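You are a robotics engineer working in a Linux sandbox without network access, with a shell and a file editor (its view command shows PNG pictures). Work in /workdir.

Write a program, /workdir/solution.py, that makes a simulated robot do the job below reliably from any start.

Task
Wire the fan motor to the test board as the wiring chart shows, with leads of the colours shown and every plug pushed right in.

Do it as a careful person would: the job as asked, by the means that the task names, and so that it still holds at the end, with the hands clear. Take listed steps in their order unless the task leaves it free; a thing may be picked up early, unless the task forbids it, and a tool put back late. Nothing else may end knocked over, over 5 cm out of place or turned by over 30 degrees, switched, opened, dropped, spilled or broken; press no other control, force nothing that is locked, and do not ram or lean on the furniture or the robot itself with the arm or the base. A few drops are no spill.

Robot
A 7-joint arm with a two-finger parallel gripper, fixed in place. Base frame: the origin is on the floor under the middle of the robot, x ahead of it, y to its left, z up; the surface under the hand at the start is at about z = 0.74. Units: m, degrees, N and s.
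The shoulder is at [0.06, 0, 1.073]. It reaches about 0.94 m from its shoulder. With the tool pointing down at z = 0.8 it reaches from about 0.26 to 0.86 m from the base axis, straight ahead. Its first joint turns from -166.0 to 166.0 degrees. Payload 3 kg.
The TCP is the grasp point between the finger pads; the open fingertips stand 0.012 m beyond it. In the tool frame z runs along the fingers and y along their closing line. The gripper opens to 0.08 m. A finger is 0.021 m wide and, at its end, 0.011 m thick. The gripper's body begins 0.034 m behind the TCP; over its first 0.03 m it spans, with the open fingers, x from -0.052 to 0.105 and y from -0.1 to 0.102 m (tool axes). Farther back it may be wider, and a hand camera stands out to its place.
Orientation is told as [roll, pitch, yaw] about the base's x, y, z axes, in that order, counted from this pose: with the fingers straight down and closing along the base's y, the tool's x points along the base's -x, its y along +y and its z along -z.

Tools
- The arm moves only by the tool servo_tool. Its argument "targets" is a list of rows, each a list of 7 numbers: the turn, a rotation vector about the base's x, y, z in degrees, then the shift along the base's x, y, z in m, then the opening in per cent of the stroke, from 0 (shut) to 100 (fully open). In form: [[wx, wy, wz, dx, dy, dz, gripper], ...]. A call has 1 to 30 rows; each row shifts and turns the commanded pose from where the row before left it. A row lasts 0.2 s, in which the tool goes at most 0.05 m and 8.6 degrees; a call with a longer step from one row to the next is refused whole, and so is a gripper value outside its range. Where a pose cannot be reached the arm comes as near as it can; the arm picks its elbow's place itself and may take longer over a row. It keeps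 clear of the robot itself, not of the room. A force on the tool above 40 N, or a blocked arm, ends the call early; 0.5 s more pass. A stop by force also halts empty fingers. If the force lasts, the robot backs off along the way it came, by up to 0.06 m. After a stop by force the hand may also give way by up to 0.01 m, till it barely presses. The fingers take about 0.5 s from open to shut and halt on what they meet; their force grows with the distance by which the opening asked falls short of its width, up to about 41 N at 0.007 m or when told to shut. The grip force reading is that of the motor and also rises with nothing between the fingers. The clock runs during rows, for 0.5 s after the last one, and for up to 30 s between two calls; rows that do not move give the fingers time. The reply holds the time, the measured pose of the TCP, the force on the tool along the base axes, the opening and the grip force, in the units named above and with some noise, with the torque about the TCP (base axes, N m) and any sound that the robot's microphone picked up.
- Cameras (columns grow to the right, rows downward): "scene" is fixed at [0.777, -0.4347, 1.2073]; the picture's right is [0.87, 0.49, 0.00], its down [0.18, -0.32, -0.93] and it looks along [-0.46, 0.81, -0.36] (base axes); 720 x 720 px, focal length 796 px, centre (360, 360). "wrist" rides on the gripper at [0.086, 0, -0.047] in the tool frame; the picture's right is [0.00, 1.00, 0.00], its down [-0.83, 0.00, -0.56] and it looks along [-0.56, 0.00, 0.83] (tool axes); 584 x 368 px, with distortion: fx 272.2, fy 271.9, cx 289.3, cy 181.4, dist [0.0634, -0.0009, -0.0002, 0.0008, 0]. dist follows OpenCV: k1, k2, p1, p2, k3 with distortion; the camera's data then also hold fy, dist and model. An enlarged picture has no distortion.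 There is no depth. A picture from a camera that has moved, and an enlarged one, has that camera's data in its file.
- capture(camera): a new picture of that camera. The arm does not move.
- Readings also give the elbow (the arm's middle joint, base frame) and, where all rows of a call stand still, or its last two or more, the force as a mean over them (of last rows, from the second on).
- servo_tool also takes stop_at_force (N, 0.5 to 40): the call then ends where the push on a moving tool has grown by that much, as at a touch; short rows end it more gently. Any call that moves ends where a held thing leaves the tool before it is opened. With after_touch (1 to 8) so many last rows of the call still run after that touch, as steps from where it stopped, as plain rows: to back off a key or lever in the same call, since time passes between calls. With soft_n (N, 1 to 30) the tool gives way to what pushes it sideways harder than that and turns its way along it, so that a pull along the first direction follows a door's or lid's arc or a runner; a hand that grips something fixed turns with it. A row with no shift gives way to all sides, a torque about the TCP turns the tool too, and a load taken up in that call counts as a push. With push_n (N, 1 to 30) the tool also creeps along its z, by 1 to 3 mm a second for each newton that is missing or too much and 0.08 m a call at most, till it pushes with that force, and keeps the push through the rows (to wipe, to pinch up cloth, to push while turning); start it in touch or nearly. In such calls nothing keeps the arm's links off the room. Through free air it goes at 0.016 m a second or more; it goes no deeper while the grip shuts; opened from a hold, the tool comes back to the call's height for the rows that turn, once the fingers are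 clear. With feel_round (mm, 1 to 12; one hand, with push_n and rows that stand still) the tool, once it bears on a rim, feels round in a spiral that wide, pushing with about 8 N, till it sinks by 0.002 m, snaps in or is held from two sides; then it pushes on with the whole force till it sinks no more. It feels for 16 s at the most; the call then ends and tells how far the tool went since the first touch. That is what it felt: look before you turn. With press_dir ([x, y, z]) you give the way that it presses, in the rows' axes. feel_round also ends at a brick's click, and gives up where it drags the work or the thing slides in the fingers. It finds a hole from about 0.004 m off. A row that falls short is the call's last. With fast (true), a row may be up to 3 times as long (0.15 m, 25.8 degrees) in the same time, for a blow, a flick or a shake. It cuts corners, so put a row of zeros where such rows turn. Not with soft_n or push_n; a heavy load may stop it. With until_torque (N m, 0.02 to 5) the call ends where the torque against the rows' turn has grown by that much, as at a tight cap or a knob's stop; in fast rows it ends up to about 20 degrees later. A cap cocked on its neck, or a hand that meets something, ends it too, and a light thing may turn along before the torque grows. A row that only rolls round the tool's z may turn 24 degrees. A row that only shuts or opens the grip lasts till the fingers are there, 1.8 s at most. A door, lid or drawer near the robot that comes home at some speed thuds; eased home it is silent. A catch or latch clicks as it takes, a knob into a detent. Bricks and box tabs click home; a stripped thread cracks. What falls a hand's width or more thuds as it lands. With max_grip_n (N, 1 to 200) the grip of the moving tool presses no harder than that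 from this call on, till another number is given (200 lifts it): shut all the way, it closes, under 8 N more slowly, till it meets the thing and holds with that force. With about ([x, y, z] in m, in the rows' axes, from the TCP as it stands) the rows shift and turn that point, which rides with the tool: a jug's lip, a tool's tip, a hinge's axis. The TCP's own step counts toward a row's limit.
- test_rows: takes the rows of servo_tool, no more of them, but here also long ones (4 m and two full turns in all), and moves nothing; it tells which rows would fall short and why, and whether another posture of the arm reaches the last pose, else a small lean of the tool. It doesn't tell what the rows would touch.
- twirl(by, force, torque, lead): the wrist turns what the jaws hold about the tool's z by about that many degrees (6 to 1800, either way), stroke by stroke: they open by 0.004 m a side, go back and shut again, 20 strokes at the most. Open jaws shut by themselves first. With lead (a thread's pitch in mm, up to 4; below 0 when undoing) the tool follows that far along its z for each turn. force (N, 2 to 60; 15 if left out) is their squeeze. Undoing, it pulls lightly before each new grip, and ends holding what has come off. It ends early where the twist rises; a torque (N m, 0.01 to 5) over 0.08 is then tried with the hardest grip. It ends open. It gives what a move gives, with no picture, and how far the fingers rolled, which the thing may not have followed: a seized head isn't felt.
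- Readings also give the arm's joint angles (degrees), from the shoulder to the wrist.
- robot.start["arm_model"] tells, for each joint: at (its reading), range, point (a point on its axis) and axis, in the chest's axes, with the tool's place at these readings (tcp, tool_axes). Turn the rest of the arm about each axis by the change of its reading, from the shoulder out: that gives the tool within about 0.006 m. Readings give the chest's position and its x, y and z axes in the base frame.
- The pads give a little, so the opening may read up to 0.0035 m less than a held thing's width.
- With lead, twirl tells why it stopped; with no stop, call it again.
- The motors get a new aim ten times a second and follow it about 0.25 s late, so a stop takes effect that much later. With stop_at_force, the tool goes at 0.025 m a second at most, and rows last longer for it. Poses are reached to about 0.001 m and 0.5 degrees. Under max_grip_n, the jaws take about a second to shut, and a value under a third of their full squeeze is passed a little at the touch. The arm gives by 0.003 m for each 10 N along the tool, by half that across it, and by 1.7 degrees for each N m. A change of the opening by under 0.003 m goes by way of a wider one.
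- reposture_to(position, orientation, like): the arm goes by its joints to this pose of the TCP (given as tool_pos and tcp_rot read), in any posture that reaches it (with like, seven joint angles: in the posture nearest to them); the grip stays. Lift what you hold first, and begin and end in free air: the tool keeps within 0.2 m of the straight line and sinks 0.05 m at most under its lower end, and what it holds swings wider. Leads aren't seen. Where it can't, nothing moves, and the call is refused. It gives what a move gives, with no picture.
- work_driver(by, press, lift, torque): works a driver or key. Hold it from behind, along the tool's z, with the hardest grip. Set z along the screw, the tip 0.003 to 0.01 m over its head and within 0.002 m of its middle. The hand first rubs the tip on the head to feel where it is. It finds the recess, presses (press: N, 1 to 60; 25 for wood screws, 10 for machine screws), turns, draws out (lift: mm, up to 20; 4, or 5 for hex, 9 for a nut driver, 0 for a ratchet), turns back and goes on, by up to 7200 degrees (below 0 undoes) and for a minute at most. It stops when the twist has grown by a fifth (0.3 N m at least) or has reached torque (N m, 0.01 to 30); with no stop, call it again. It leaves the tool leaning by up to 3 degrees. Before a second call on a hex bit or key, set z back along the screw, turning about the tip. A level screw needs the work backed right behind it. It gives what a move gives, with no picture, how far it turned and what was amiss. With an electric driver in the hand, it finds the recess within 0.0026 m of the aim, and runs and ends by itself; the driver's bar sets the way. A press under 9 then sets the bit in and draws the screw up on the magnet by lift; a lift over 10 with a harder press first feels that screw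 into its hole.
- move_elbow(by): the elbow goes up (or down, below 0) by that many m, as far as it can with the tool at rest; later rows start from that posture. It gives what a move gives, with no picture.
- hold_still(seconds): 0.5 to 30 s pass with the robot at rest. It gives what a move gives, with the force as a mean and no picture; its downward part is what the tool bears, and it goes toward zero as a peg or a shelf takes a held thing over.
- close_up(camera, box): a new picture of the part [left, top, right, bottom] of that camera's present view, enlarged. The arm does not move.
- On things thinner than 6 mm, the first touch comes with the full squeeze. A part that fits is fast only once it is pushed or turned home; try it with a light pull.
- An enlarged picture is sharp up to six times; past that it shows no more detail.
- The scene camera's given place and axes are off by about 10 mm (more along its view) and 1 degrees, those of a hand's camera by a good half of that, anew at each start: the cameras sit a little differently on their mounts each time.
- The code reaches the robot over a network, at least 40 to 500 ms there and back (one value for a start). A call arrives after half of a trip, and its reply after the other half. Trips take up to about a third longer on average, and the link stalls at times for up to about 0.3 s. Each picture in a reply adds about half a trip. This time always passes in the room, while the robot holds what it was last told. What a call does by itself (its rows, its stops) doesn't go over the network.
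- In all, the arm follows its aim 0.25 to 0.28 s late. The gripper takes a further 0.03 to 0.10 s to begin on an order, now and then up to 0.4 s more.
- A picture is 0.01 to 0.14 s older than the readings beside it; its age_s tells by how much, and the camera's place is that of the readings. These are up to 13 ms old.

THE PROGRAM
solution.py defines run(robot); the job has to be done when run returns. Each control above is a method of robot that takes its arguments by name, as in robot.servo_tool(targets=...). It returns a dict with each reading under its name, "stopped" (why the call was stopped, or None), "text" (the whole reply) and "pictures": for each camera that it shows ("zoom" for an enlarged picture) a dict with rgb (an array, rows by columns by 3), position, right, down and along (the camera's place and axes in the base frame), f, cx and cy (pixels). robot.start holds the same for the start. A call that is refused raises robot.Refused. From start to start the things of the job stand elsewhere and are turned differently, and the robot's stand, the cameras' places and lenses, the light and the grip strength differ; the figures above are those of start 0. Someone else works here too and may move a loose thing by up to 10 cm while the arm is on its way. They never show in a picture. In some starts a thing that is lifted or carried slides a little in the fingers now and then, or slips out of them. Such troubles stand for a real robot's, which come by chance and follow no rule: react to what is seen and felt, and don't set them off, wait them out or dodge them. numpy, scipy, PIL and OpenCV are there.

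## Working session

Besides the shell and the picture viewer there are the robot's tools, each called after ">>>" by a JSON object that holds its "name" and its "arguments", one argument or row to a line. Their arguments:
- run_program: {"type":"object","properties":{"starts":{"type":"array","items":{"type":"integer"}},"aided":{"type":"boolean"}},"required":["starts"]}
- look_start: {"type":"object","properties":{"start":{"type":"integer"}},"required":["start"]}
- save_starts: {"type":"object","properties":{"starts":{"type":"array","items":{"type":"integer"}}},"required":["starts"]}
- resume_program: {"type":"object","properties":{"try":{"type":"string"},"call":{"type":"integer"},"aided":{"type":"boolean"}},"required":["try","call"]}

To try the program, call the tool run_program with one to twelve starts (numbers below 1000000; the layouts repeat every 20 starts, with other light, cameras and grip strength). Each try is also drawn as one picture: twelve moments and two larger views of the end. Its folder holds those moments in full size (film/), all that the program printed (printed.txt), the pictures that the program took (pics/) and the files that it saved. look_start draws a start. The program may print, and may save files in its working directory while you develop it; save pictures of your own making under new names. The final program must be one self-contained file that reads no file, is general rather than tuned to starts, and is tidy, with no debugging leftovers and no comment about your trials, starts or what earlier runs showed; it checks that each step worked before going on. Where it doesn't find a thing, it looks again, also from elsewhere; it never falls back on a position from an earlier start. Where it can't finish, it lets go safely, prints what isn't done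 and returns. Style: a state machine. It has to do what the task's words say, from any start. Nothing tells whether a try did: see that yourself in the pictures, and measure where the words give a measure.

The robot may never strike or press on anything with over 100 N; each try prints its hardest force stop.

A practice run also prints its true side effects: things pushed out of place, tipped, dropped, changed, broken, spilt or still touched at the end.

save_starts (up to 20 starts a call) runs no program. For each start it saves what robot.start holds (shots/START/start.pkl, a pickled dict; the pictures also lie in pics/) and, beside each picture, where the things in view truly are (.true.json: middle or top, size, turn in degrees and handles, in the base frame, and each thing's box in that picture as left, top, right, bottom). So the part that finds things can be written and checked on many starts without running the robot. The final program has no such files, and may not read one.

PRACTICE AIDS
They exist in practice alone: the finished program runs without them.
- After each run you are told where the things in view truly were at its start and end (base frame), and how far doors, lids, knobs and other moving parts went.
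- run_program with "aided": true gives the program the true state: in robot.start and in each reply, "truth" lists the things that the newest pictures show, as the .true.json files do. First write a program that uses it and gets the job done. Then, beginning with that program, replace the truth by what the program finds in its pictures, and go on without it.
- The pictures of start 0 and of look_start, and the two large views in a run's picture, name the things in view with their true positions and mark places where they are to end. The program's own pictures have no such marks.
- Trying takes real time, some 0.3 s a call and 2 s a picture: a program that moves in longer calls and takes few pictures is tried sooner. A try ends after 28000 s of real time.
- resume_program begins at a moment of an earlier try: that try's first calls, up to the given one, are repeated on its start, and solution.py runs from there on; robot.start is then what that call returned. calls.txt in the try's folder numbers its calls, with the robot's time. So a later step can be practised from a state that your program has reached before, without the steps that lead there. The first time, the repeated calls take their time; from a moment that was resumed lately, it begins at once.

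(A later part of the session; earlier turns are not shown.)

View /workdir/v/c.png

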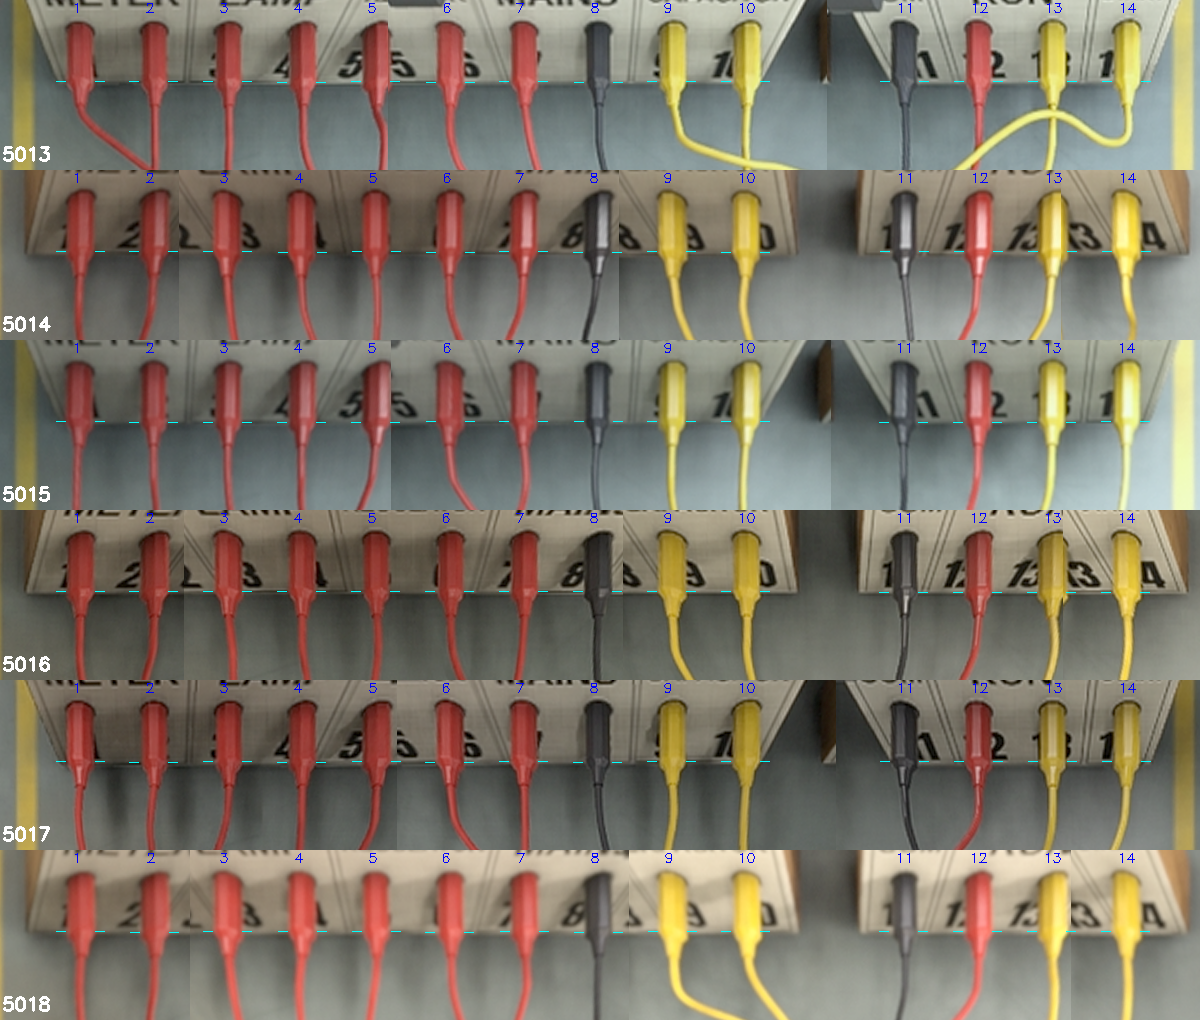

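View /workdir/v/d.png

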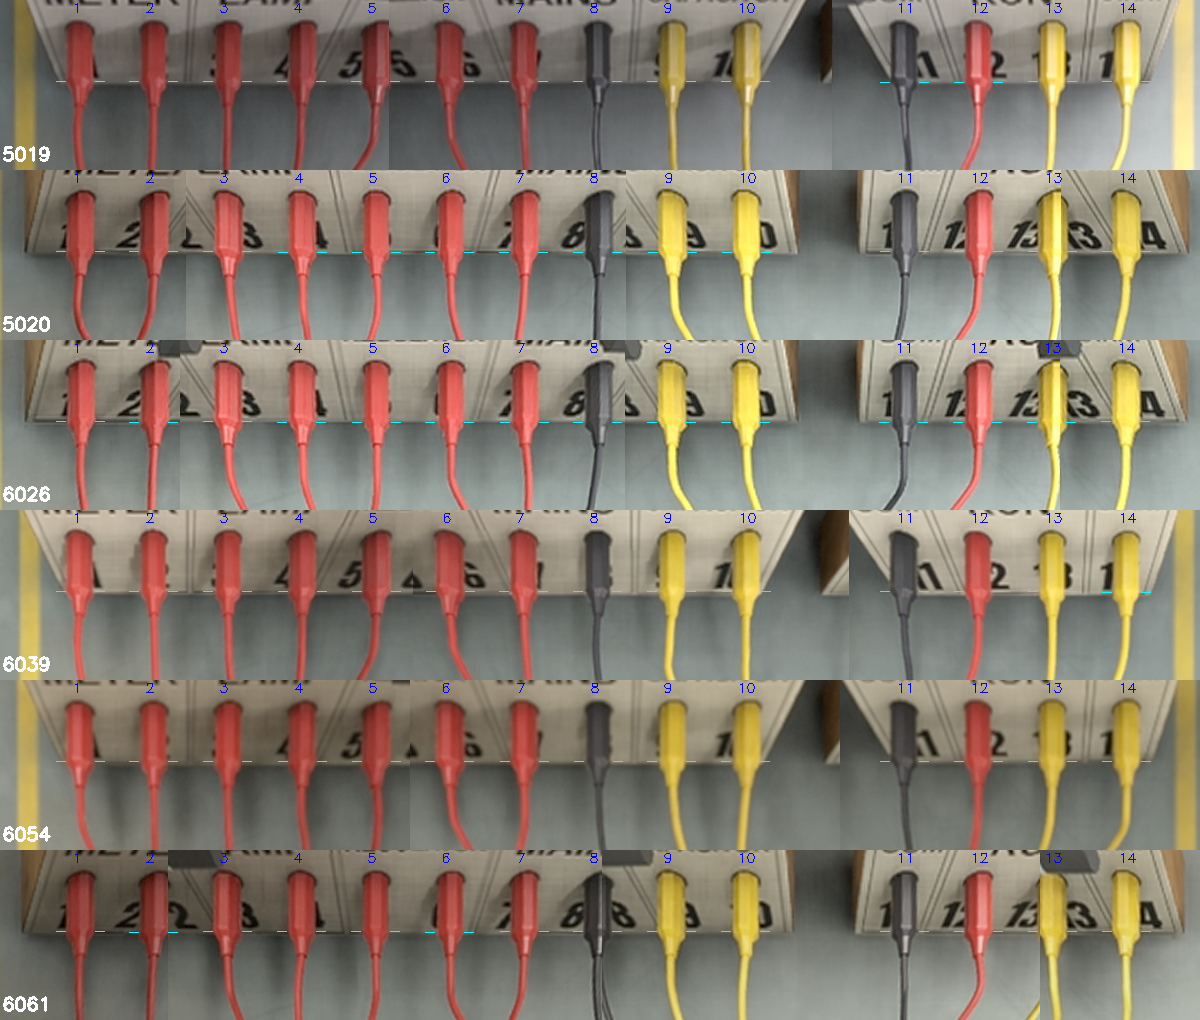

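View /workdir/runs/041_start5013/film.png

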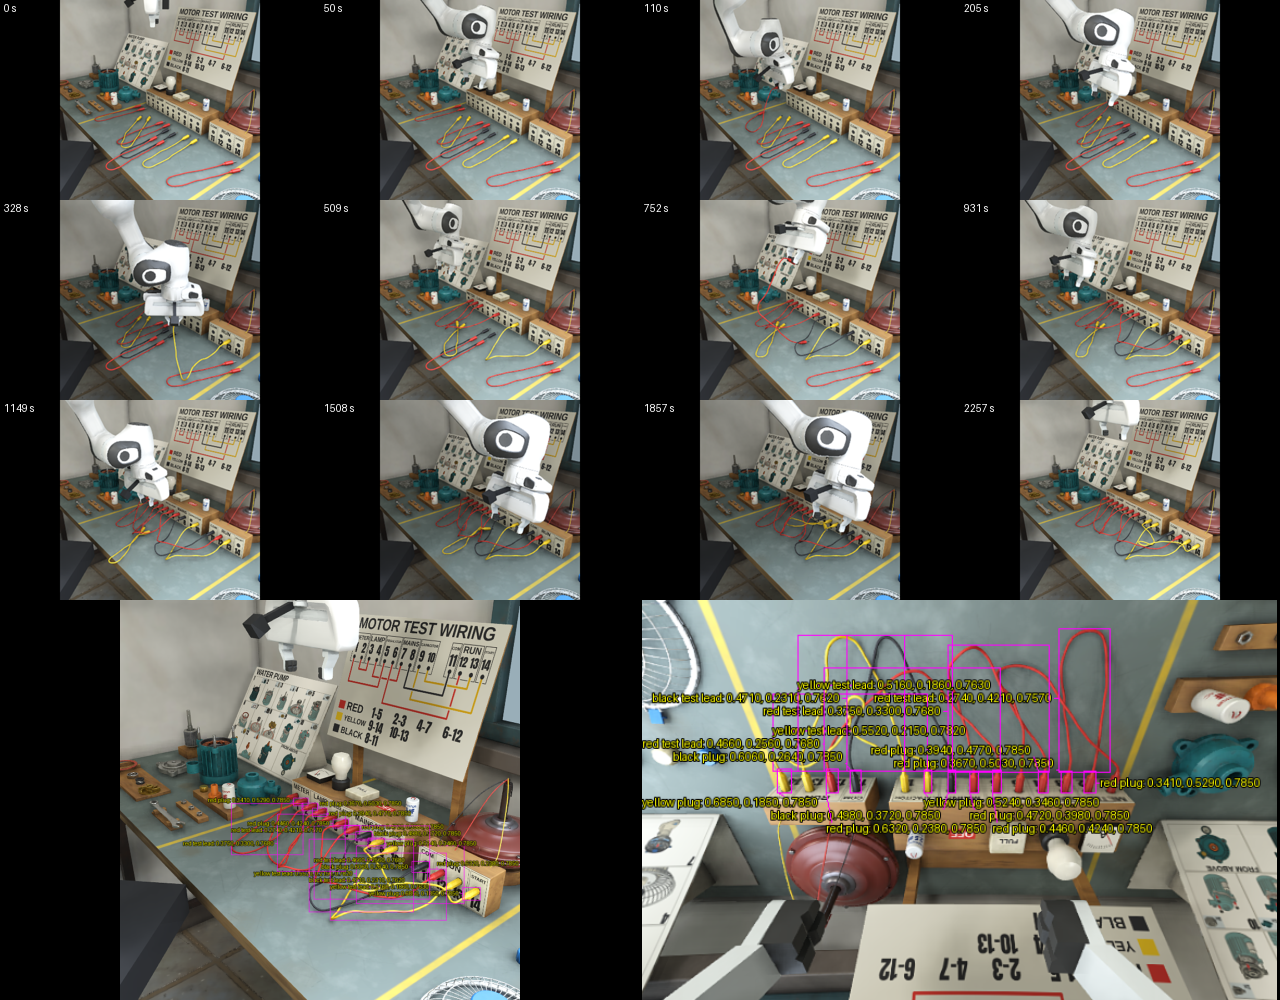

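View /workdir/runs/041_start6039/film.png

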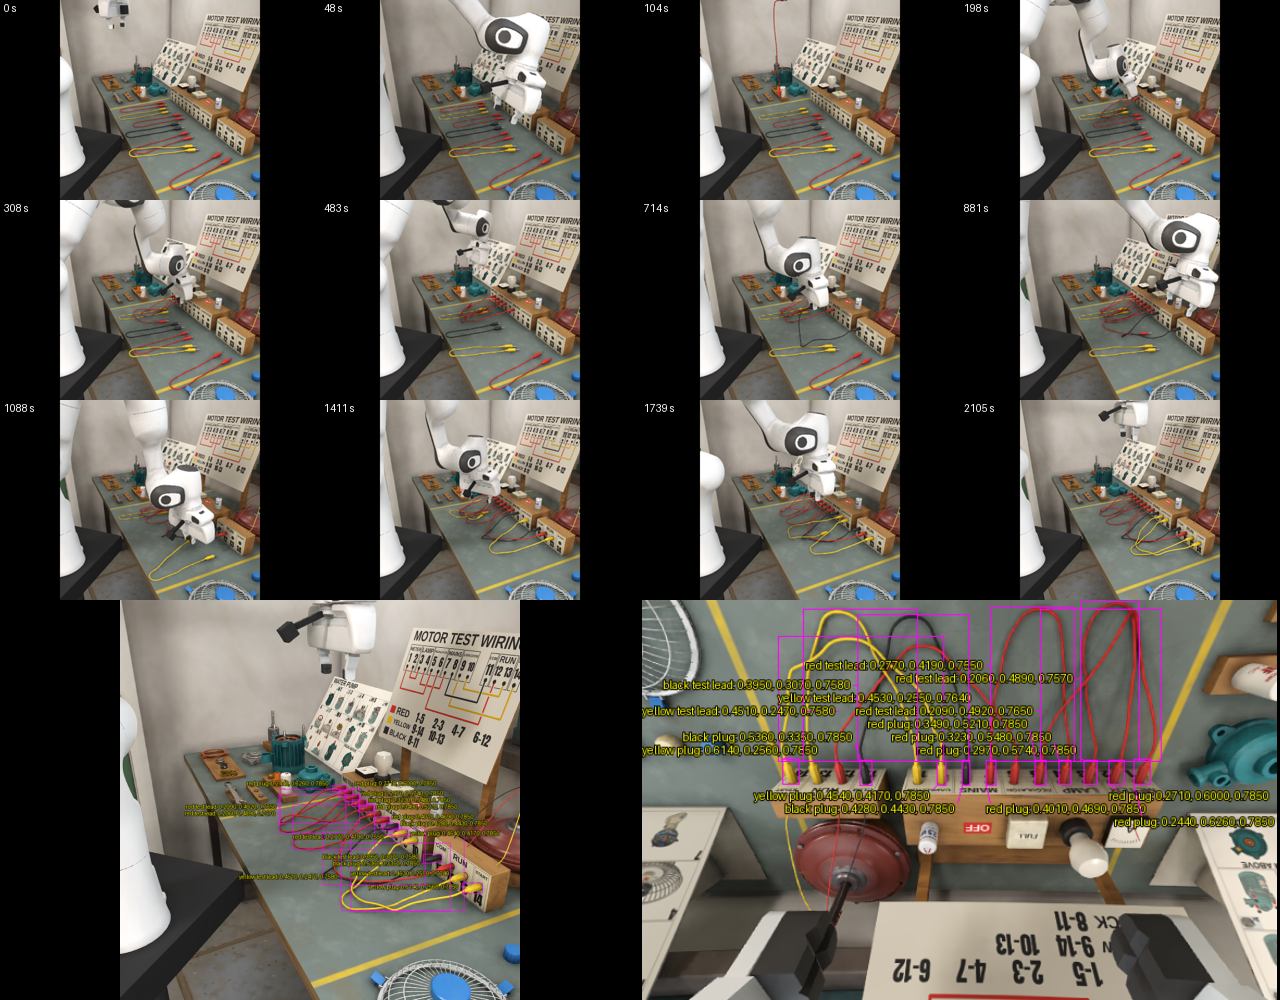

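```bash
cd /workdir; cat dev/endstrip.py; cat dev/endcmp.py | head -70; ls runs/038_start3006; grep -n -i -B6 -A4 -E "force stop|stopped.*force|above 40|STOP" runs/038_start3006/log.txt 2>/dev/null | cut -c1-220 | head -60
```

```text
from u import *
def strip(run):
    fs=sorted(glob.glob(run+'/pics/*_zoom.png'),key=lambda f:int(os.path.basename(f).split('_')[0]))
    early=[View(pic(f),Frame(),np.zeros(6)) for f in fs[:16]]
    # boxes from the first wide views
    for k in range(2,12,2):
        rows=rows_in(early[2:2+k])
        b=[r for r in rows if r[2]==10];m=[r for r in rows if r[2]==4]
        if b and m:break
    boxes=np.array([[*b[0][0],b[0][1]],[*m[0][0],m[0][1]]])
    mount,boxes=calibrate(early[2:2+k+7],boxes)
    places=socket_places(boxes)+Frame().origin
    fr=Frame(places[0]-SOCKET_HEIGHT*UP,boxes[0,3])
    socks=np.array([fr.pose(p,np.eye(3))[0] for p in places])
    vs=[View(pic(f),fr,mount) for f in fs[-7:]]
    cell=0.0005;W,H=1200,170
    corner=np.array([0.015,0.04,SOCKET_HEIGHT])
    ys=corner[1]-np.arange(W)*cell
    flats=[cv2.warpPerspective(v.rgb,v.homography(corner,heading(-90)*cell,-heading(0)*cell),(W,H),flags=cv2.INTER_CUBIC|cv2.WARP_INVERSE_MAP) for v in vs]
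    d=np.array([np.hypot(v.position[1]-ys,0.9*v.position[0]) for v in vs])
    pick=d.argmin(0)
    im=np.stack([flats[pick[c]][:,c] for c in range(W)],1).copy()
    im=(255*(im/255.)**0.7).astype(np.uint8)
    for n,s in enumerate(socks,1):
        c=int((corner[1]-s[1])/cell)
        cv2.putText(im,str(n),(c-8,12),0,.45,(0,0,255),1)
        r=int((corner[0]-s[0]+BODY_LENGTH)/cell)
        cv2.line(im,(c-24,r),(c-15,r),(0,255,255),1);cv2.line(im,(c+15,r),(c+24,r),(0,255,255),1)
    cv2.putText(im,run[-4:],(2,160),0,.6,(255,255,255),2)
    return im
if __name__=='__main__':
    out=sys.argv[1];sheet([strip(r) for r in sys.argv[2:]],1,out)
from endfit import *
from multiprocessing import Pool
def patch(v,s):
    x,y=np.meshgrid(np.arange(-0.048,0.012,0.0001),np.arange(-0.0045,0.0046,0.0005))
    P=s+np.dstack([x,y,0*x]);q=v.project(P).astype(np.float32)
    if q.min()<0 or q[...,1].max()>367 or q[...,0].max()>583:return None
    return cv2.remap(np.log(v.rgb.astype(np.float32)+8),q,None,cv2.INTER_CUBIC)
def one(run):
    fs,fr,mount,socks=load(run)
    num=[int(os.path.basename(f).split('_')[0]) for f in fs]
    k=max(i for i in range(1,len(num)) if num[i]-num[i-1]>60)
    A=[View(pic(f),fr,mount) for f in fs[k-7:k]];B=[View(pic(f),fr,mount) for f in fs[-7:]]
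    out=[]
    for s in socks:
        ds=[]
        for b in sorted(B,key=lambda v:np.linalg.norm(v.position-s))[:3]:
            a=min(A,key=lambda v:np.linalg.norm(v.position-b.position))
            if np.linalg.norm(a.position-b.position)>0.02:continue
            pa,pb=patch(a,s),patch(b,s)
            if pa is None or pb is None:continue
            ga,gb=[np.gradient(cv2.GaussianBlur(p,(0,0),sigmaX=4,sigmaY=.5),axis=1) for p in (pa,pb)]
            sh=np.arange(-40,41)
            c=[(ga[:,70:250]*gb[:,70+d:250+d]).sum()/np.sqrt((gb[:,70+d:250+d]**2).sum()) for d in sh]
            ds.append(sh[np.argmax(c)]*0.1)
        out.append(np.median(ds) if ds else np.nan)
    return run[-9:]+' '+' '.join('%5.1f'%d for d in out)
if __name__=='__main__':
    with Pool(6) as p:
        for l in p.imap(one,sys.argv[1:]):print(l)
calls.txt
film
film.png
joints.txt
log.txt
pics
printed.txt
s002_read_chart.pkl
s003_find_neighbours.pkl
s004_survey.pkl
s006_approach.pkl
s010_lay.pkl
s014_survey.pkl
s016_approach.pkl
s023_survey.pkl
s025_approach.pkl
s029_lay.pkl
s033_survey.pkl
s035_approach.pkl
s042_survey.pkl
s044_approach.pkl
s048_lay.pkl
s052_survey.pkl
s054_approach.pkl
s061_survey.pkl
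s063_approach.pkl
s067_lay.pkl
s071_survey.pkl
s073_approach.pkl
s080_survey.pkl
s082_approach.pkl
s086_lay.pkl
s090_survey.pkl
s092_approach.pkl
s099_survey.pkl
s101_approach.pkl
s103_survey.pkl
s109_survey.pkl
s111_approach.pkl
s113_survey.pkl
s115_approach.pkl
s119_survey.pkl
s121_approach.pkl
s125_lay.pkl
s129_survey.pkl
s131_approach.pkl
s138_survey.pkl
s144_survey.pkl
s146_approach.pkl
s150_lay.pkl
s154_survey.pkl
s156_approach.pkl
s160_survey.pkl
s162_approach.pkl
s169_survey.pkl
s184_survey.pkl
solution.py
30-   t123 p [ -51.  -111.2   82.2] aim-p [ 2.4  0.2 -0.7] [-0.  -5.8 -0.1] F [-0.3 -0.1 -0.3] op 0.0107 37.9  
31-!! # land 4 [-136. -250.    6.] -9
32-== 11 insert t=123 real=148
33-   t125 p [ -52.6 -111.7   54.7] aim-p [ 3.   0.7 -1.2] [ 0.  -5.8 -0. ] F [-0.2  0.2 -0.3] op 0.0107 38.2  
34-   t126 p [ -47.3 -111.5   54.8] aim-p [ 2.7  0.5 -1.3] [-0.  -5.8 -0.1] F [-0.8  0.2  1. ] op 0.0107 37.8  
35-   t127 p [ -39.4 -111.5   53.5] aim-p [ 2.6  1.  -1.3] [-0.  -5.8 -0.1] F [ 0.2 -0.1 -0.3] op 0.0107 38.0  
36:   t129 p [ -22.1 -110.1   53.1] aim-p [ 0.  -0.1 -0.9] [-0.  -5.6  0.2] F [ 3.3  1.8 -1.2] op 0.0107 37.9  stopped in row 5: the force on the tool changed by as much as was aske
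37-!! depth -0.004512760339048466 
38-== 12 push_home t=129 real=156
39-   t130 p [ -22.4 -110.2   53.2] aim-p [ 0.4  0.1 -0.1] [-0.  -5.5  0.2] F [ 2.4  3.  -3.3] op 0.0107 37.7  
40:   t133 p [ -17.5 -110.4   53.5] aim-p [ 0.   0.3 -0.4] [-0.1 -5.   0.1] F [-1.2  0.4  1.1] op 0.0107 38.1 snap stopped in row 8: the force on the tool changed by as much as was aske
41-!! depth -7.757163343371864e-05 snap
42-== 13 release t=133 real=160
43-   t134 p [ -17.5 -110.3   53.6] aim-p [ 4.9 -0.1 -0.1] [-0.1 -4.7  0.1] F [-19.4   0.2   4.8] op 0.0107 37.8  
44-   t136 p [ -17.5 -110.3   53.7] aim-p [ 0.   0.  -0.1] [-0.1 -4.6  0.2] F [-2.9  0.4 -1.8] op 0.0107 38.0  
--
67-   t186 p [-146.1 -220.8  126.4] aim-p [-1.5 -1.2 -0.6] [-0.1 -5.3 -0.3] F [ 0.3  0.3 -0.2] op 0.0106 39.7  
68-   t191 p [ -47.6 -221.8   81.5] aim-p [ 0.4 -0.2 -0.1] [-0.1 -5.3 -0.3] F [0.4 0.3 0.4] op 0.0106 39.5  
69-== 20 insert t=191 real=220
70-   t193 p [ -47.5 -221.1   54.1] aim-p [-0.7 -0.9 -0.7] [-0.1 -5.4 -0.3] F [-0.5 -0.9 -0.9] op 0.0106 39.0  
71-   t194 p [ -42.8 -221.3   53.8] aim-p [-0.4 -0.7 -0.4] [-0.1 -5.3 -0.3] F [-0.3  0.6 -0.8] op 0.0106 38.8  
72-   t195 p [ -37.  -221.8   54.3] aim-p [-1.6 -0.9 -1.3] [-0.1 -5.4 -0.3] F [ 0.2  0.4 -0.7] op 0.0106 39.3  
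73:   t197 p [ -19.8 -220.9   53.1] aim-p [-0.  -2.  -0.8] [-0.  -5.2 -0. ] F [ 4.1  2.1 -0.5] op 0.0106 39.6  stopped in row 5: the force on the tool changed by as much as was aske
74-!! depth -0.0036462713392889376 
75-== 21 push_home t=197 real=227
76-   t198 p [ -19.9 -220.9   53.1] aim-p [ 0.1 -0.1  0. ] [ 0.  -5.3 -0.1] F [ 6.1  0.8 -0.5] op 0.0106 39.0  
77:   t200 p [ -15.9 -221.    53.3] aim-p [ 0.   0.1 -0.2] [-0.1 -4.5 -0.1] F [-1.2  0.8  1.2] op 0.0106 39.2 snap stopped in row 9: the force on the tool changed by as much as was aske
78-!! depth 0.00013797302960155965 snap
79-== 22 release t=200 real=231
80-   t202 p [ -15.8 -220.9   53.5] aim-p [ 4.9 -0.1 -0.2] [-0.2 -4.2 -0.2] F [-16.7  -0.6   3.3] op 0.0106 38.8  
81-   t204 p [ -15.8 -220.9   53.5] aim-p [0. 0. 0.] [-0.2 -4.1 -0.3] F [-1.1 -2.5 -2.4] op 0.0106 38.5  
--
109-   t285 p [-44.7 -72.9  82.2] aim-p [-3.  -1.1 -0. ] [-0.  -5.6 -0. ] F [-0.1  0.4 -1. ] op 0.0106 43.7  
110-!! # land 3 [-140.  -14.    6.] -9
111-== 30 insert t=285 real=319
112-   t287 p [-46.8 -72.4  54.3] aim-p [-1.9 -1.6 -0.1] [-0.  -5.6 -0. ] F [-0.8 -0.1  0.4] op 0.0106 43.3  
113-   t288 p [-41.3 -72.8  54.1] aim-p [-2.4 -1.2  0.1] [-0.  -5.6 -0. ] F [-0.2 -0.5  0.1] op 0.0106 43.1  
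114-   t289 p [-38.7 -74.9  54.6] aim-p [-2.4 -0.3 -0.3] [-0.  -5.6 -0. ] F [-0.4 -0.4 -0.5] op 0.0106 42.9  
115:   t291 p [-20.8 -73.2  53.9] aim-p [ 0.  -1.3  0.1] [-0.  -5.6 -0. ] F [ 4.2 -0.1 -1.7] op 0.0106 43.2  stopped in row 6: the force on the tool changed by as much as was aske
116-!! depth -0.004151166832359986 
117-== 31 push_home t=291 real=326
118-   t292 p [-20.8 -73.   53.9] aim-p [-0.  -0.1  0. ] [-0.  -5.7 -0.2] F [ 5.2 -2.  -1.2] op 0.0106 42.9  
119:   t294 p [-17.4 -73.2  54. ] aim-p [ 0.   0.1 -0.1] [-0.1 -5.5 -0.1] F [-2.3 -1.8  1.9] op 0.0106 43.5 snap stopped in row 7: the force on the tool changed by as much as was aske
120-!! depth -0.000702595108545622 snap
121-== 32 release t=294 real=330
122-   t296 p [-17.2 -73.1  54.2] aim-p [ 4.9 -0.1 -0.2] [-0.3 -5.  -0.2] F [-16.8  -2.6   5.8] op 0.0106 42.5  
123-   t298 p [-17.2 -73.   54.3] aim-p [-0.1 -0.1 -0.1] [-0.4 -4.9 -0.3] F [-1.5 -2.3  0.8] op 0.0106 42.9  
--
147-   t348 p [-153.5  -35.   120. ] aim-p [ 0.1 -2.  -0. ] [-0.2 -5.5 -0. ] F [-0.4 -0.4 -1.2] op 0.0108 42.8  
148-   t354 p [-46.  -35.6  82.8] aim-p [-1.8 -1.4 -0.5] [-0.1 -5.5  0.1] F [0.4 0.1 0.1] op 0.0108 43.4  
149-== 39 insert t=354 real=388
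150-   t356 p [-47.8 -35.4  54.6] aim-p [-1.  -1.6 -0.3] [-0.1 -5.5  0.1] F [-0.4 -0.2  0.5] op 0.0108 42.8  
151-   t357 p [-42.9 -35.2  54.6] aim-p [-0.9 -1.8 -0.3] [-0.1 -5.5 -0. ] F [ 0.7  0.1 -0.5] op 0.0108 42.8  
152-   t358 p [-38.4 -37.3  54.6] aim-p [-1.4 -1.5 -0.6] [-0.1 -5.5 -0. ] F [ 0.   0.  -0.4] op 0.0108 43.1  
153:   t359 p [-22.  -36.6  53.9] aim-p [ 0.  -2.  -0.1] [-0.  -5.4  0.3] F [ 4.5  1.3 -1.4] op 0.0108 43.0  stopped in row 5: the force on the tool changed by as much as was aske
154-!! depth -0.005206454721882764 
155-== 40 push_home t=359 real=396
156-   t360 p [-22.  -36.5  53.9] aim-p [-0.  -0.1  0. ] [ 0.  -5.4  0.2] F [ 5.9 -0.1 -1.7] op 0.0108 42.4  
157:   t363 p [-19.  -36.1  54.3] aim-p [ 0.  -0.5 -0.4] [-0.3 -5.   0.1] F [-1.8  0.2  0.1] op 0.0108 42.7 snap stopped in row 8: the force on the tool changed by as much as was aske
158-!! depth -0.002231126785492323 snap
```

```bash
cd /workdir; cat dev/hook.py | head -120; sed -n 1,400p src/70_job.py
```

```text
# ---- development only
def _hook():
    import pickle, time, builtins
    np.set_printoptions(precision=4, suppress=True, linewidth=200)
    log = open('log.txt', 'w'); jl = open('joints.txt', 'w'); t0 = time.time(); ctx = {'n': 0}
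    def say(*a):
        builtins.print(*a, file=log, flush=True)
    globals()['print'] = lambda *a: (say('!!', *a), builtins.print(*a) if str(a[0]).startswith('Not') else None)
    move = Arm.move
    def logged(self, *poses, **k):
        p0 = self.pose[0]; ok = move(self, *poses, **k); r = self.reply
        if k.get('stop_at_force') == 21.0: ctx['trav'] = round(float(self.pose[0][0] - p0[0]) * 1000, 1)
        if not ok and not r['stopped']: say('!! # SHORT'); say('   ', r['text'][200:600].replace('\n', ' '))
        if r['stopped'] and 'limit' in r['stopped']: say('!! HARD', r['stopped'][15:80])
        if not ctx.get('loud') and r.get('heard'): say('!! heard', r['heard'])
        if 'pop' in str(r.get('heard')) or 'thud' in str(r.get('heard')): say('!! heard', r['heard'])
        jl.write('%d %s %s\n' % (ctx['n'], (self.pose[0] * 1000).round(), np.round(r['joint angles']))); jl.flush()
        if ctx.get('loud') or not ok:
            e = Rotation.from_matrix(self.pose[1] @ TOOL_DOWN).as_euler('xyz', degrees=True)
            say('   t%.0f' % r['time'], 'p', (self.pose[0] * 1000).round(1), 'aim-p', ((self.aim[0] - self.pose[0]) * 1000).round(1), e.round(1), 'F', self.force.round(1), 'op', r['opening'], r['grasp_force'], r.get('heard', ''), (r['stopped'] or '')[:70])
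        return ok
    Arm.move = logged
    feel = Arm.feel_round
    def felt(self, d):
        feel(self, d); say('!! # F')
    Arm.feel_round = felt
    unwind = Arm.unwind
    def unw(self, p):
        j = self.reply['joint angles']; unwind(self, p)
        if j is not self.reply['joint angles']: say('!! UNWIND', np.round(j), np.round(self.reply['joint angles']))
    Arm.unwind = unw
    jc = joining_costs
    def jcl(*a):
        c = jc(*a); say('!! # ends', np.sort(c)[:3].round(1).clip(0, 99)); return c
    globals()['joining_costs'] = jcl
    look = Eye.look
    def seen(self, *a):
        v = look(self, *a); ctx['views'].append(dict(v.__dict__)); return v
    Eye.look = seen
    def wrap_state(name):
        f = getattr(Job, name)
        def g(self):
            ctx['views'] = []; ctx['trav'] = None; ctx['loud'] = name not in ('survey', 'find_board', 'find_neighbours', 'read_chart'); ctx['n'] += 1
            say('== %d %s t=%.0f real=%.0f' % (ctx['n'], name, self.arm.reply['time'], time.time() - t0))
            try:
                return f(self)
            finally:
                P = lambda p: None if p is None else (p.colour, p.nose, p.axis, p.score)
                if name == 'survey':
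                    say('   ', ' '.join('%s%.2f(%d,%d,%d;%d)' % (p.colour[0], p.score, *(p.middle * 1000), bearing(p.axis)) for p in self.loose))
                    say('!! #', ' '.join('B%d(%d,%d,%d;%d)%s' % (k, *(p.middle * 1000), bearing(p.axis), '' if p in self.loose else '?') for k, p in self.free_ends.items())) if self.free_ends else None
                if name in ('insert', 'push_home') and self.held: say('!! depth', self.depth(), 'snap' if self.arm.snapped else '')
                if name == 'press_again': say('!! # P%d' % (len(self.unpressed) + 1), ctx.get('trav'))
                if name == 'lay' and self.laid: say('!! # land', self.socket, (self.laid.middle * 1000).round(), round(bearing(self.laid.axis)))
                if name == 'withdraw':
                    out = []
                    for k, p in sorted(self.seated.items()):
                        f2 = fit_plug([v.without([q for q in self.seated.values() if q is not p]) for v in self.views], p)
                        out.append('%d%s%.1f(%.1f)' % (k, p.colour[0], f2.score, (f2.nose - p.nose)[0] * 1000))
                    say('!! END', len(self.seated), ' '.join(out))
                if name == 'choose' and self.grip and self.grip.pose:
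                    gr = self.grip
                    say('   ', self.plug.colour, (self.plug.middle * 1000).round(), 'yaw %.0f' % bearing(self.plug.axis), '->', self.wire.ends, 'cost %.2f gap %.3f' % (gr.cost, gr.gap), Rotation.from_matrix(gr.pose[1] @ TOOL_DOWN).as_euler('xyz', degrees=True).round(), (gr.pose[0] * 1000).round(1), 'entry', ((gr.entry[0] - gr.pose[0]) * 1000).round(), gr.hold.purpose, gr.hold.cost)
                if ctx['views'] and name != 'find_board':
                    pickle.dump(dict(origin=self.arm.frame.origin, axes=self.arm.frame.axes, sockets=self.sockets, views=ctx['views'], standing=self.standing, loose=[P(p) for p in self.loose], seated={k: P(p) for k, p in self.seated.items()}, leads=[], free_ends={k: P(p) for k, p in self.free_ends.items()}, laid=P(self.laid), held=P(self.held), plug=P(self.plug), socket=self.socket, mount=self.eye.mount, wires=[(w.colour, *w.ends) for w in self.wires]), open('s%03d_%s.pkl' % (ctx['n'], name), 'wb'))
        setattr(Job, name, g)
    Job.MOST_SETBACKS = 30
    for name in STATES:
        if hasattr(Job, name): wrap_state(name)
STATES = 'find_board read_chart find_neighbours survey choose approach reach take unplug press_again lift lay carry insert push_home release put_down withdraw inspect press'.split()
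_hook()
# ---------------------------------------------------------------- the job

class Job:
    """A state machine: each state is a method that returns the next one, or raises Trouble."""

    MOST_SETBACKS = 45
    REST = np.array([-0.16, -0.26, 0.40]), attitude(0, 0)

    def __init__(self, robot):
        self.arm = Arm(robot)
        self.eye = Eye(self.arm)
        self.sockets, self.wires, self.standing, self.views = {}, [], np.zeros((0, 3)), []
        self.seated, self.free_ends, self.loose, self.tried, self.shunned, self.unpressed = {}, {}, [], [], [], []
        self.wire = self.socket = self.plug = self.grip = self.held = self.laid = None
        self.fallback, self.setbacks = self.find_board, 0

    def run(self):
        state = self.find_board
        while state:
            try:
                state = state()
            except (Trouble, self.arm.robot.Refused) as trouble:
                print(f"Setback: {trouble}.")
                self.setbacks += 1
                state = self.recover if self.setbacks <= self.MOST_SETBACKS + 2 else self.report

    # ---- getting to know the place

    def find_board(self):
        self.sockets = measure_board(self.arm, self.eye)
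        return self.read_chart

    def read_chart(self):
        """Read the chart from one place after another, till two readings agree."""
        self.fallback, readings = self.read_chart, []
        for x, y in itertools.product((-0.24, -0.30), (-0.18, -0.25, -0.11)):
            wires = read_wires(self.look_from(x, y, 0.36, -50, (92, 50, 492, 300) if x > -0.27 else FRAME))
            if wires and wires in readings:
                self.wires = wires
                return self.find_neighbours
            readings.append(wires)
        raise Trouble("the chart could not be read")

    def find_neighbours(self):
        """Measure the things that stand to the left and right of the leads."""
        self.fallback = self.survey
        for y in (0.01, -0.60):
            pair = [self.look_from(-0.21, y + aside, 0.26, 12) for aside in (0.0, 0.05)]
            self.standing = np.vstack([self.standing, standing_points(*pair)])
        return self.survey

    def survey(self):
        """See that the seated plugs are still in, and find the loose ones; look again if one is missing."""
        self.views, missing = [], ()
        for sweep in range(2):
            self.views += self.look_along_bench(self.setbacks + sweep)
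            self.check_seated()
            wanted = collections.Counter(wire.colour for wire in self.wires for n in wire.ends if n not in self.seated)
            found = find_plugs(self.views, self.seated.values(), self.loose, missing)
            missing = wanted - collections.Counter(plug.colour for plug in found if plug.score > 0.5)
            if not missing:
                break
        if not wanted:
            self.unpressed = [socket for socket in self.unpressed if not self.under_cable(self.seated[socket])]
            return self.press_again if self.unpressed else self.withdraw
        strangers = self.unclaimed()
        self.loose = [plug for colour, count in wanted.items()
                      for plug in [plug for plug in found if plug.colour == colour][:count]]
        for socket, expected in self.free_ends.items():
            plugs = [plug for plug in self.unclaimed() if plug.colour == expected.colour]
            self.free_ends[socket] = other_end(self.cable_views(), self.seated[self.partner(socket)], expected,
                                               plugs, strangers, not missing[expected.colour]) or expected
        return self.choose if self.setbacks <= self.MOST_SETBACKS else self.withdraw

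    # ---- taking hold

    def choose(self):
        """Pick the next plug, its wire and the grip. A begun lead comes first; at worst it is begun anew."""
        moves = [(0.0, plug, self.wire_at(socket)) for socket, plug in self.free_ends.items() if plug in self.loose]
        moves += [(5.5, self.seated[self.partner(socket)], self.wire_at(socket)) for socket in self.free_ends]
        begun = {plug.colour for plug in self.free_ends.values()}
        wires = [wire for wire in self.wires if not set(wire.ends) & set(self.seated)]
        moves += [(10.0 + cost + 3 * ramp(-plug.score, -0.6, -0.3), plug, wire) for cost, plug, wire in
                  rank_moves(likely_leads(self.unclaimed()), wires, self.sockets) if plug.colour not in begun]
        least, grip_for = np.inf, functools.cache(self.best_grip)
        for cost, plug, wire in sorted(moves, key=lambda move: move[0]):
            if cost < least and cost + grip_for(plug).cost < least:
                least, self.plug, self.wire, self.grip = cost + grip_for(plug).cost, plug, wire, grip_for(plug)
        if least == np.inf:
            raise Trouble("no plug that is still wanted was seen within reach")
        return self.approach

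    def approach(self):
        """Stand over the plug and see that it is still there, unless it has now been found there twice."""
        entry, first_try = self.grip.entry, all(self.plug.apart_from(plug) > 0.012 for plug, _ in self.tried)
        self.tried.append((self.plug, self.grip.hold.point - self.plug.middle))
        self.arm.move(moved(entry, max(0.105 - entry[0][2], 0.04) * UP), gap=STROKE, rest=2)
        if np.linalg.norm((self.arm.pose[0] - entry[0])[:2]) > 0.012:
            raise Trouble("the hand did not get over the plug")
        if first_try and self.plug.shown([self.eye.look()], -0.024, -0.002) < 0.45:
            raise Trouble("the plug is no longer where it was")
        return self.reach

    def reach(self):
        """Come down between the cables with the fingers shut, open them over the hold, and go down round it."""
        arm, grip = self.arm, self.grip
        arm.move(moved(grip.entry, max(0.078 - grip.entry[0][2], 0.015) * UP), gap=0.0, rest=2)
        arm.creep(arm.allowing_lag(grip.entry), 5.0)
        if arm.pose[0][2] > grip.entry[0][2] + 0.005:
            raise Trouble("the hand met something on its way down")
        over = moved(grip.pose, grip.pose[1][:, 2] * (grip.entry[0][2] - grip.pose[0][2]) / grip.pose[1][2, 2])
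        if np.linalg.norm((over[0] - arm.pose[0])[:2]) > 0.003:
            arm.creep(arm.allowing_lag(over), 6.0)
        arm.move(gap=grip.gap, rest=1)
        if np.linalg.norm(arm.force) > 7.0:
            raise Trouble("the fingers have no room to open")
        for _ in range(2):
            error = (over[0] - arm.pose[0]) * (1, 1, 0)
            if np.linalg.norm(error) > 0.0012:
                arm.move(moved(arm.aim, 0.7 * error.clip(-0.005, 0.005)), rest=1)
        arm.creep(arm.allowing_lag(grip.pose), 4.0, step=0.0011)
        if arm.pose[0][2] > pose_over(grip.hold.point, grip.pose[1], max(grip.hold.point[2] - 0.0005, 0.004))[0][2]:
            raise Trouble("the fingers did not get down round the lead")
        return self.take

    def take(self):
        """Close the fingers and note how the plug lies in them, or before them. Squeeze hard only off the bench."""
        arm, hold = self.arm, self.grip.hold
        if arm.force[2] > 2.0:
            arm.move(moved(arm.aim, 0.0003 * (arm.force[2] - 1.0) * UP), rest=1)
        if not self.close_on(hold.radius):
            arm.move(gap=self.grip.gap, rest=1)
            raise Trouble("the fingers did not close on what they should")
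        position, axes = arm.pose
        middle, axis = (self.plug.middle - position) @ axes * (1, 0, 1), unit(self.plug.axis @ axes * (1, 0, 1))
        if hold.radius == CABLE_RADIUS:
            axis = unit(middle * (1, 0, 0))
            middle = axis * np.linalg.norm(self.plug.middle - position)
        self.held = Plug(self.plug.colour, middle + axis * BODY_LENGTH / 2, axis)
        self.draw_back()
        self.draw(moved(arm.aim, 0.02 * UP))
        arm.squeeze()
        if self.plug in self.seated.values():
            return self.unplug
        if hold.purpose == "lay aside":
            self.setbacks += 1
            return self.put_down
        return self.carry if set(self.wire.ends) & set(self.seated) else self.lift

    def unplug(self):
        """Begin a lead anew: lifting it will bring up its other plug, to be laid somewhere else this time."""
        self.socket, = set(self.wire.ends) & set(self.seated)
        del self.seated[self.socket]
        self.shunned.append(self.free_ends.pop(self.partner(self.socket)).middle)
        self.setbacks += 1
        return self.lift

    # ---- bringing a plug to its socket

    def lift(self):
        """Draw the whole lead up till it hangs free. The pin dips, so that cables slide off it; if need be the tail."""
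        (x, y, _), axes = self.arm.aim
        x, yaw = min(x, -0.10), bearing(-axes[:, 0])

        def way(*stations):
            return [(np.array([x, y, z]), attitude(share * yaw, pitch)) for x, z, share, pitch in stations]

        self.check_hold()
        if not self.draw(*way((x, 0.12, 1.0, 28), (x, 0.32, 0.5, 28))):
            self.check_hold()
            self.tow(*way((-0.09, 0.12, 1.0, -26), (-0.09, 0.24, 0.5, -26), (-0.17, 0.27, 0.3, 48)))
        self.tow(*way((-0.17, HANGING + 0.04, 0.0, -12)))
        self.arm.unwind(HANGING + 0.1)
        return self.lay

    def lay(self):
        """Lower the hanging lead so that its other plug lies down on a clear spot, pointing at the board."""
        arm, views = self.arm, []
        middle = np.mean([self.sockets[n][0][1] for n in self.wire.ends])
        for aside in np.array([0.05, -0.05]) * np.sign(arm.aim[0][1] - middle):
            arm.glide((np.array([-0.19, middle + aside, HANGING + 0.06]), attitude(0, 10)))
            views.append(self.eye.look((132, 0, 452, 200)))
        self.check_hold()
        self.socket, self.laid = landing(views, self.wire, self.sockets, self.shunned)
        touch = self.laid.at(-0.02) * (1, 1, 0) + (0.042, 0.0, HANGING), attitude(0, -6)
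        arm.glide(moved(touch, 0.05 * UP))
        over = self.pose_for_nose(-PIN_LENGTH - 0.013, 0.028)
        far = moved(touch, -0.12 * self.laid.axis - 0.14 * UP)
        arm.move(touch, far, between(far, over, 0.75), step=0.02)
        self.tow(over)
        return self.insert

    def carry(self):
        """Bring a lead's second plug over to its socket: the farther, the higher, to keep the cable off the others."""
        (x, y, _), axes = self.arm.aim
        self.socket, = set(self.wire.ends) - set(self.seated)
        over = self.pose_for_nose(-PIN_LENGTH - 0.013, 0.028)
        height = over[0][2] + min(0.02 + 0.5 * abs(over[0][1] - y), 0.13)
        x = min(x, -0.10)
        self.check_hold()
        self.tow((np.array([x, y, height]), axes), (np.array([x, over[0][1], height]), over[1]), over)
        return self.insert

    def insert(self):
        """Set the pin before its socket and push it in gently. If it meets the rim, feel for the hole."""
        arm = self.arm
        for depth in (-0.014, -0.009):
            arm.creep(self.pose_for_nose(depth - PIN_LENGTH), 6.0)
            self.check_hold()
        if arm.distance_to(self.pose_for_nose(-0.009 - PIN_LENGTH)) > 0.008:
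            raise Trouble(f"the plug did not get to socket {self.socket}")
        arm.creep(arm.allowing_lag(self.pose_for_nose(-0.004 - PIN_LENGTH)), 6.0)
        arm.snapped = False
        arm.move(arm.allowing_lag(self.pose_for_nose(0.003)), step=0.005, stop_at_force=7.0)
        self.check_hold()
        if self.depth() < -0.011:
            arm.feel_round(self.inward())
        if self.depth() < -0.015 and not arm.snapped:
            raise Trouble(f"the pin did not find the hole of socket {self.socket}")
        return self.push_home

    def push_home(self):
        """Push till the plug snaps home. Failing that, feel round once more, then take it farther back."""
        arm = self.arm
        for remedy in (self.feel_again, self.grip_farther_back, None):
            self.check_hold()
            arm.move(arm.pose, rest=1)
            arm.move(moved(arm.aim, 0.02 * self.inward()), step=0.002, stop_at_force=21.0)
            if arm.snapped:
                return self.release
            if remedy:
                remedy()
        raise Trouble(f"the plug did not go home in socket {self.socket}")

    def release(self):
        self.seated[self.socket], self.held = Plug(self.plug.colour, self.sockets[self.socket][0], self.inward()), None
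        if not self.free_ends.pop(self.socket, None):
            self.free_ends[self.partner(self.socket)] = self.laid
        self.loose = [plug for plug in self.loose if plug is not self.plug]
        self.tried, self.unpressed = self.tried[:-1], sorted(self.seated)
        self.nudge(self.inward())
        self.leave_socket()
        return self.survey

    # ---- mending and ending

    def recover(self):
        """Put down what is held, ease the hand out from among the leads, and take a new look."""
        arm = self.arm
        if self.held and arm.opening > SHUT:
            return self.put_down
        self.held = None
        for height in (0.06, 0.11, 0.15, 0.19):
            arm.give_way()
            arm.creep(moved(arm.aim, max(height - arm.aim[0][2], 0.0) * UP), 6.0)
        return self.fallback if self.setbacks <= self.MOST_SETBACKS else self.withdraw

    def put_down(self):
        """Lay the held plug on a free part of the bench, pointing at the board as far as the wrist allows."""
        arm, held = self.arm, self.held
        self.draw_back()
        position, axes = arm.pose
        yaw = np.clip(bearing(-axes[:, 0]) - bearing(axes @ held.axis), -90, 150)
        axes = attitude(yaw, np.clip(-np.degrees(np.arctan2(held.axis[2], abs(held.axis[0]))), -16, 16))
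        ahead = axes @ held.middle * (1, 1, 0)
        anchor = next((self.seated[n].nose for n in self.wire.ends if n in self.seated), position)
        clutter = cable_points(self.views, np.array([-0.135, position[1], 0.0]), 0.14)
        place = free_place(pose_over(position * (1, 1, 0), axes, 0.002), ahead, clutter, self.relief(self.plug), anchor)
        height = np.clip(position[2], 0.07, 0.12) + 0.8 * np.linalg.norm(ahead)
        if not self.draw(moved(arm.aim, (height - position[2]) * UP),
                         moved(place, (height - place[0][2]) * UP + ahead / 3)):
            place = pose_over(arm.pose[0] * (1, 1, 0), arm.pose[1], 0.002)
        arm.creep(moved(place, 0.03 * UP), 4.0, step=0.015)
        arm.creep(place, 4.0, step=0.003)
        if arm.pose[0][2] > 0.12:
            arm.unwind(0.38)
            raise Trouble("the hand could not get down to the bench")
        arm.move(gap=0.024, rest=1)
        for socket, plug in self.free_ends.items():
            if plug is self.plug:
                self.free_ends[socket] = Plug(plug.colour, arm.pose[0] + axes @ held.nose, axes @ held.axis)
        self.loose, self.held = [plug for plug in self.loose if plug is not self.plug], None
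        return self.recover

    def press_again(self):
        """A tug on a cable can draw a plug out a little, so push each one home once more, unless a cable lies on it."""
        arm = self.arm
        socket = self.unpressed.pop()
        place, yaw = self.sockets[socket]
        grip = place - 0.022 * heading(yaw) + 0.008 * UP, attitude(yaw, -6)
        arm.move(moved(grip, 0.045 * UP), gap=0.022, rest=2)
        way = [moved(grip, 0.022 * UP), grip]
        if all(arm.move(arm.allowing_lag(pose), step=0.005, stop_at_force=3.5) for pose in way) and self.close_on():
            arm.squeeze()
            arm.move(moved(arm.aim, 0.016 * heading(yaw)), step=0.002, stop_at_force=21.0)
            self.nudge(heading(yaw))
        elif arm.opening < SHUT:
            self.note_empty(socket)
        self.leave_socket()
        return self.press_again if self.unpressed else self.survey

    def withdraw(self):
        self.rise(0.2)
        if self.sockets:
            self.arm.move(self.REST, gap=STROKE)
        return self.report

    def report(self):
        if not self.wires:
            print("Not done: no lead is plugged in, since the board or the chart could not be made out.")
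        for colour, ends in self.wires:
            if not set(ends) <= set(self.seated):
                print(f"Not done: the {colour} lead from socket {ends[0]} to socket {ends[1]}.")

    # ---- small steps

    def rise(self, height):
        if self.arm.aim[0][2] < height:
            self.arm.move(moved(self.arm.aim, (height - self.arm.aim[0][2]) * UP))

    def look_from(self, x, y, height, pitch, box=FRAME):
        self.rise(0.11)
        self.arm.move(pose_for_camera((x, y, height), attitude(0, pitch)), gap=STROKE, rest=3)
        return self.eye.look(box)

    def look_along_bench(self, variant):
        """Views from a zigzag of places over the leads; the next variant takes the opposite corners."""
        stations = [((-0.16, y, 0.26, 14), (-0.28, y, 0.27, 19))[(k + variant) % 2]
                    for k, y in enumerate(np.linspace(-0.60, 0.06, 7))]
        self.rise(0.11)
        self.arm.unwind(0.38)
        views = [self.look_from(*station) for station in stations[::1 if self.arm.pose[0][1] < -0.27 else -1]]
        discount_tape(views)
        return views

    def draw(self, *poses):
        """Draw a lead through some poses, gently enough not to pull a plug out. False if it catches."""
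        return all(self.arm.creep(pose, 4.0, step=0.015, most=5.5) and self.arm.opening > SHUT for pose in poses)

    def tow(self, *poses):
        free = self.draw(*poses)
        self.check_hold()
        if not free:
            raise Trouble("the lead caught on something")

    def close_on(self, radius=PLUG_RADIUS):
        """Squeeze by stages, so that a cable beside a plug is noticed before it wedges. False if the width is wrong."""
        for force in (GENTLE_GRIP, FIRM_GRIP):
            self.arm.squeeze(force)
            if not (0.0102 < self.arm.opening < 0.0129 if radius == PLUG_RADIUS else self.arm.opening > SHUT):
                return False
        return True

    def draw_back(self):
        """If the held plug may be in a socket, draw it straight back till its pin is free."""
        if self.holding() and self.arm.pose[0][0] > -0.045 and self.arm.pose[0][2] > SOCKET_HEIGHT:
            self.arm.squeeze()
            self.arm.creep(moved(self.arm.pose, (-0.047 - self.arm.pose[0][0], 0, 0)), 25.0)

    def feel_again(self):
        self.arm.move(self.arm.pose, rest=1)
        self.arm.feel_round(self.inward())

    def grip_farther_back(self):
        if self.depth() > -0.011:
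            self.arm.move(self.arm.pose, rest=1)
            self.arm.move(gap=0.02, rest=1)
            sink = self.sockets[self.socket][0][2] + 0.008 - self.arm.pose[0][2]
            self.arm.move(moved(self.arm.aim, sink * UP - 0.006 * self.inward()), step=0.003, rest=1)
            if self.close_on():
                self.arm.squeeze()

    def nudge(self, direction):
        """Press the held plug right in and keep a light push on it: a slack arm can pull enough to draw it out."""
        for ahead in (0.0055, 0.0025):
            self.arm.move(moved(self.arm.pose, ahead * direction), step=0.003, rest=2)

    def leave_socket(self):
        self.arm.move(gap=0.022, rest=1)
        self.arm.move(moved(self.arm.aim, (-0.006, 0, 0.0)), moved(self.arm.aim, (-0.014, 0, 0.05)))

    # ---- checks and measures

    def check_seated(self):
        for socket, plug in list(self.seated.items()):
            if plug.shown(self.views, -0.036, -0.012) < 0.27:
                self.note_empty(socket)

    def note_empty(self, socket):
        print(f"The plug has come out of socket {socket}.")
        plug = self.seated.pop(socket)
        if not self.free_ends.pop(self.partner(socket), None):
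            self.free_ends[socket] = plug

    def under_cable(self, plug):
        return (cable_points(self.cable_views(), plug.at(-0.02), 0.018)[:, 2] > plug.nose[2] + PLUG_RADIUS).sum() > 8

    def check_hold(self):
        if not self.holding():
            raise Trouble("the plug slipped from the fingers")
```

```bash
cd /workdir; grep -n -B14 -A6 "HARD" runs/038_start3006/log.txt | cut -c1-200; for r in runs/03[5-9]*/log.txt; do grep -H HARD $r; done | cut -c1-160
```

```text
424-   t960 p [ -92.4 -304.   150.9] aim-p [-1.7  0.  -0.9] [  0.1 -18.8  24. ] F [ 0.3 -1.1  0.4] op 0.0239 0.1  
425-   t961 p [ -91.  -303.2  152.1] aim-p [-1.4 -0.8 -1.2] [  0.  -18.8  24. ] F [-0.4 -0.8 -0.3] op 0.0239 0.0  
426-   t964 p [ -91.3 -302.7  190.3] aim-p [-1.1 -1.3 -0.3] [  0.  -18.8  24. ] F [0.1 0.1 0. ] op 0.0239 0.0  
427-== 103 survey t=964 real=1028
428-    b0.81(-85,-279,6;50) b0.72(-83,-299,6;23) y0.59(-90,-83,6;0) y0.40(-89,-123,6;0)
429-== 104 choose t=999 real=1065
430-    black [ -83. -299.    7.] yaw 24 -> (8, 11) cost 3.45 gap 0.016 [  0. -11.  34.] [-121.5 -318.7   14.4] entry [1. 1. 7.] lay aside 3.18
431-== 105 approach t=999 real=1072
432-   t1015 p [-119.1 -316.8  104. ] aim-p [-1.1 -1.1  1. ] [  0.1 -10.9  33.8] F [0.1 0.5 0.2] op 0.08 0.1  
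433-== 106 reach t=1015 real=1078
434-   t1016 p [-119.9 -316.8   77.3] aim-p [-0.3 -1.   0.7] [  0.  -10.9  33.8] F [ 0.3 -0.2 -0.4] op 0.0 33.4  
435-   t1019 p [-119.4 -318.    24.1] aim-p [-1.1 -0.8 -1.5] [  0.  -10.9  33.8] F [ 0.1 -0.2  0.5] op 0.0 32.8  
436-   t1020 p [-122.5 -319.8   22.1] aim-p [-1.3 -0.5 -1.8] [  0.  -10.9  33.8] F [ 0.3 -0.3 -0.1] op 0.0 33.0  
437-   t1021 p [-122.4 -319.7   22.1] aim-p [-1.4 -0.5 -1.8] [  0.  -10.9  33.8] F [ 0.1 -0.1  0.2] op 0.0162 0.1  
438:!! HARD 8: the force on the tool passed its limit at 40 N (the readings a
439-   t1024 p [-121.7 -318.7   14.2] aim-p [0. 0. 0.] [  0.  -10.9  33.8] F [-0.4  0.2  0.9] op 0.0162 0.1  stopped in row 8: the force on the tool passed its limit at 40 N (the 
440-   t1025 p [-122.  -318.5   14.2] aim-p [0. 0. 0.] [  0.  -10.9  34.3] F [-0.1  0.3 -0.8] op 0.0162 0.0  stopped in row 2: the force on the tool changed by as much as was aske
441-== 107 take t=1025 real=1085
442-   t1027 p [-122.  -318.6   14.3] aim-p [-0.1  0.1 -0.1] [  0.  -10.9  34.2] F [ 0.2 -0.1 -0.1] op 0.0032 8.7  
443-   t1028 p [-122.  -318.6   14.3] aim-p [-0.1  0.1 -0.1] [  0.  -10.9  34.2] F [0.2 0.1 0.2] op 0.0032 8.8  
444-   t1030 p [-122.4 -318.7   34. ] aim-p [0.4 0.1 0.2] [  0.  -10.9  34.2] F [-0.5  0.1 -0.1] op 0.0032 8.5  
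runs/038_start3006/log.txt:!! HARD 8: the force on the tool passed its limit at 40 N (the readings a
```

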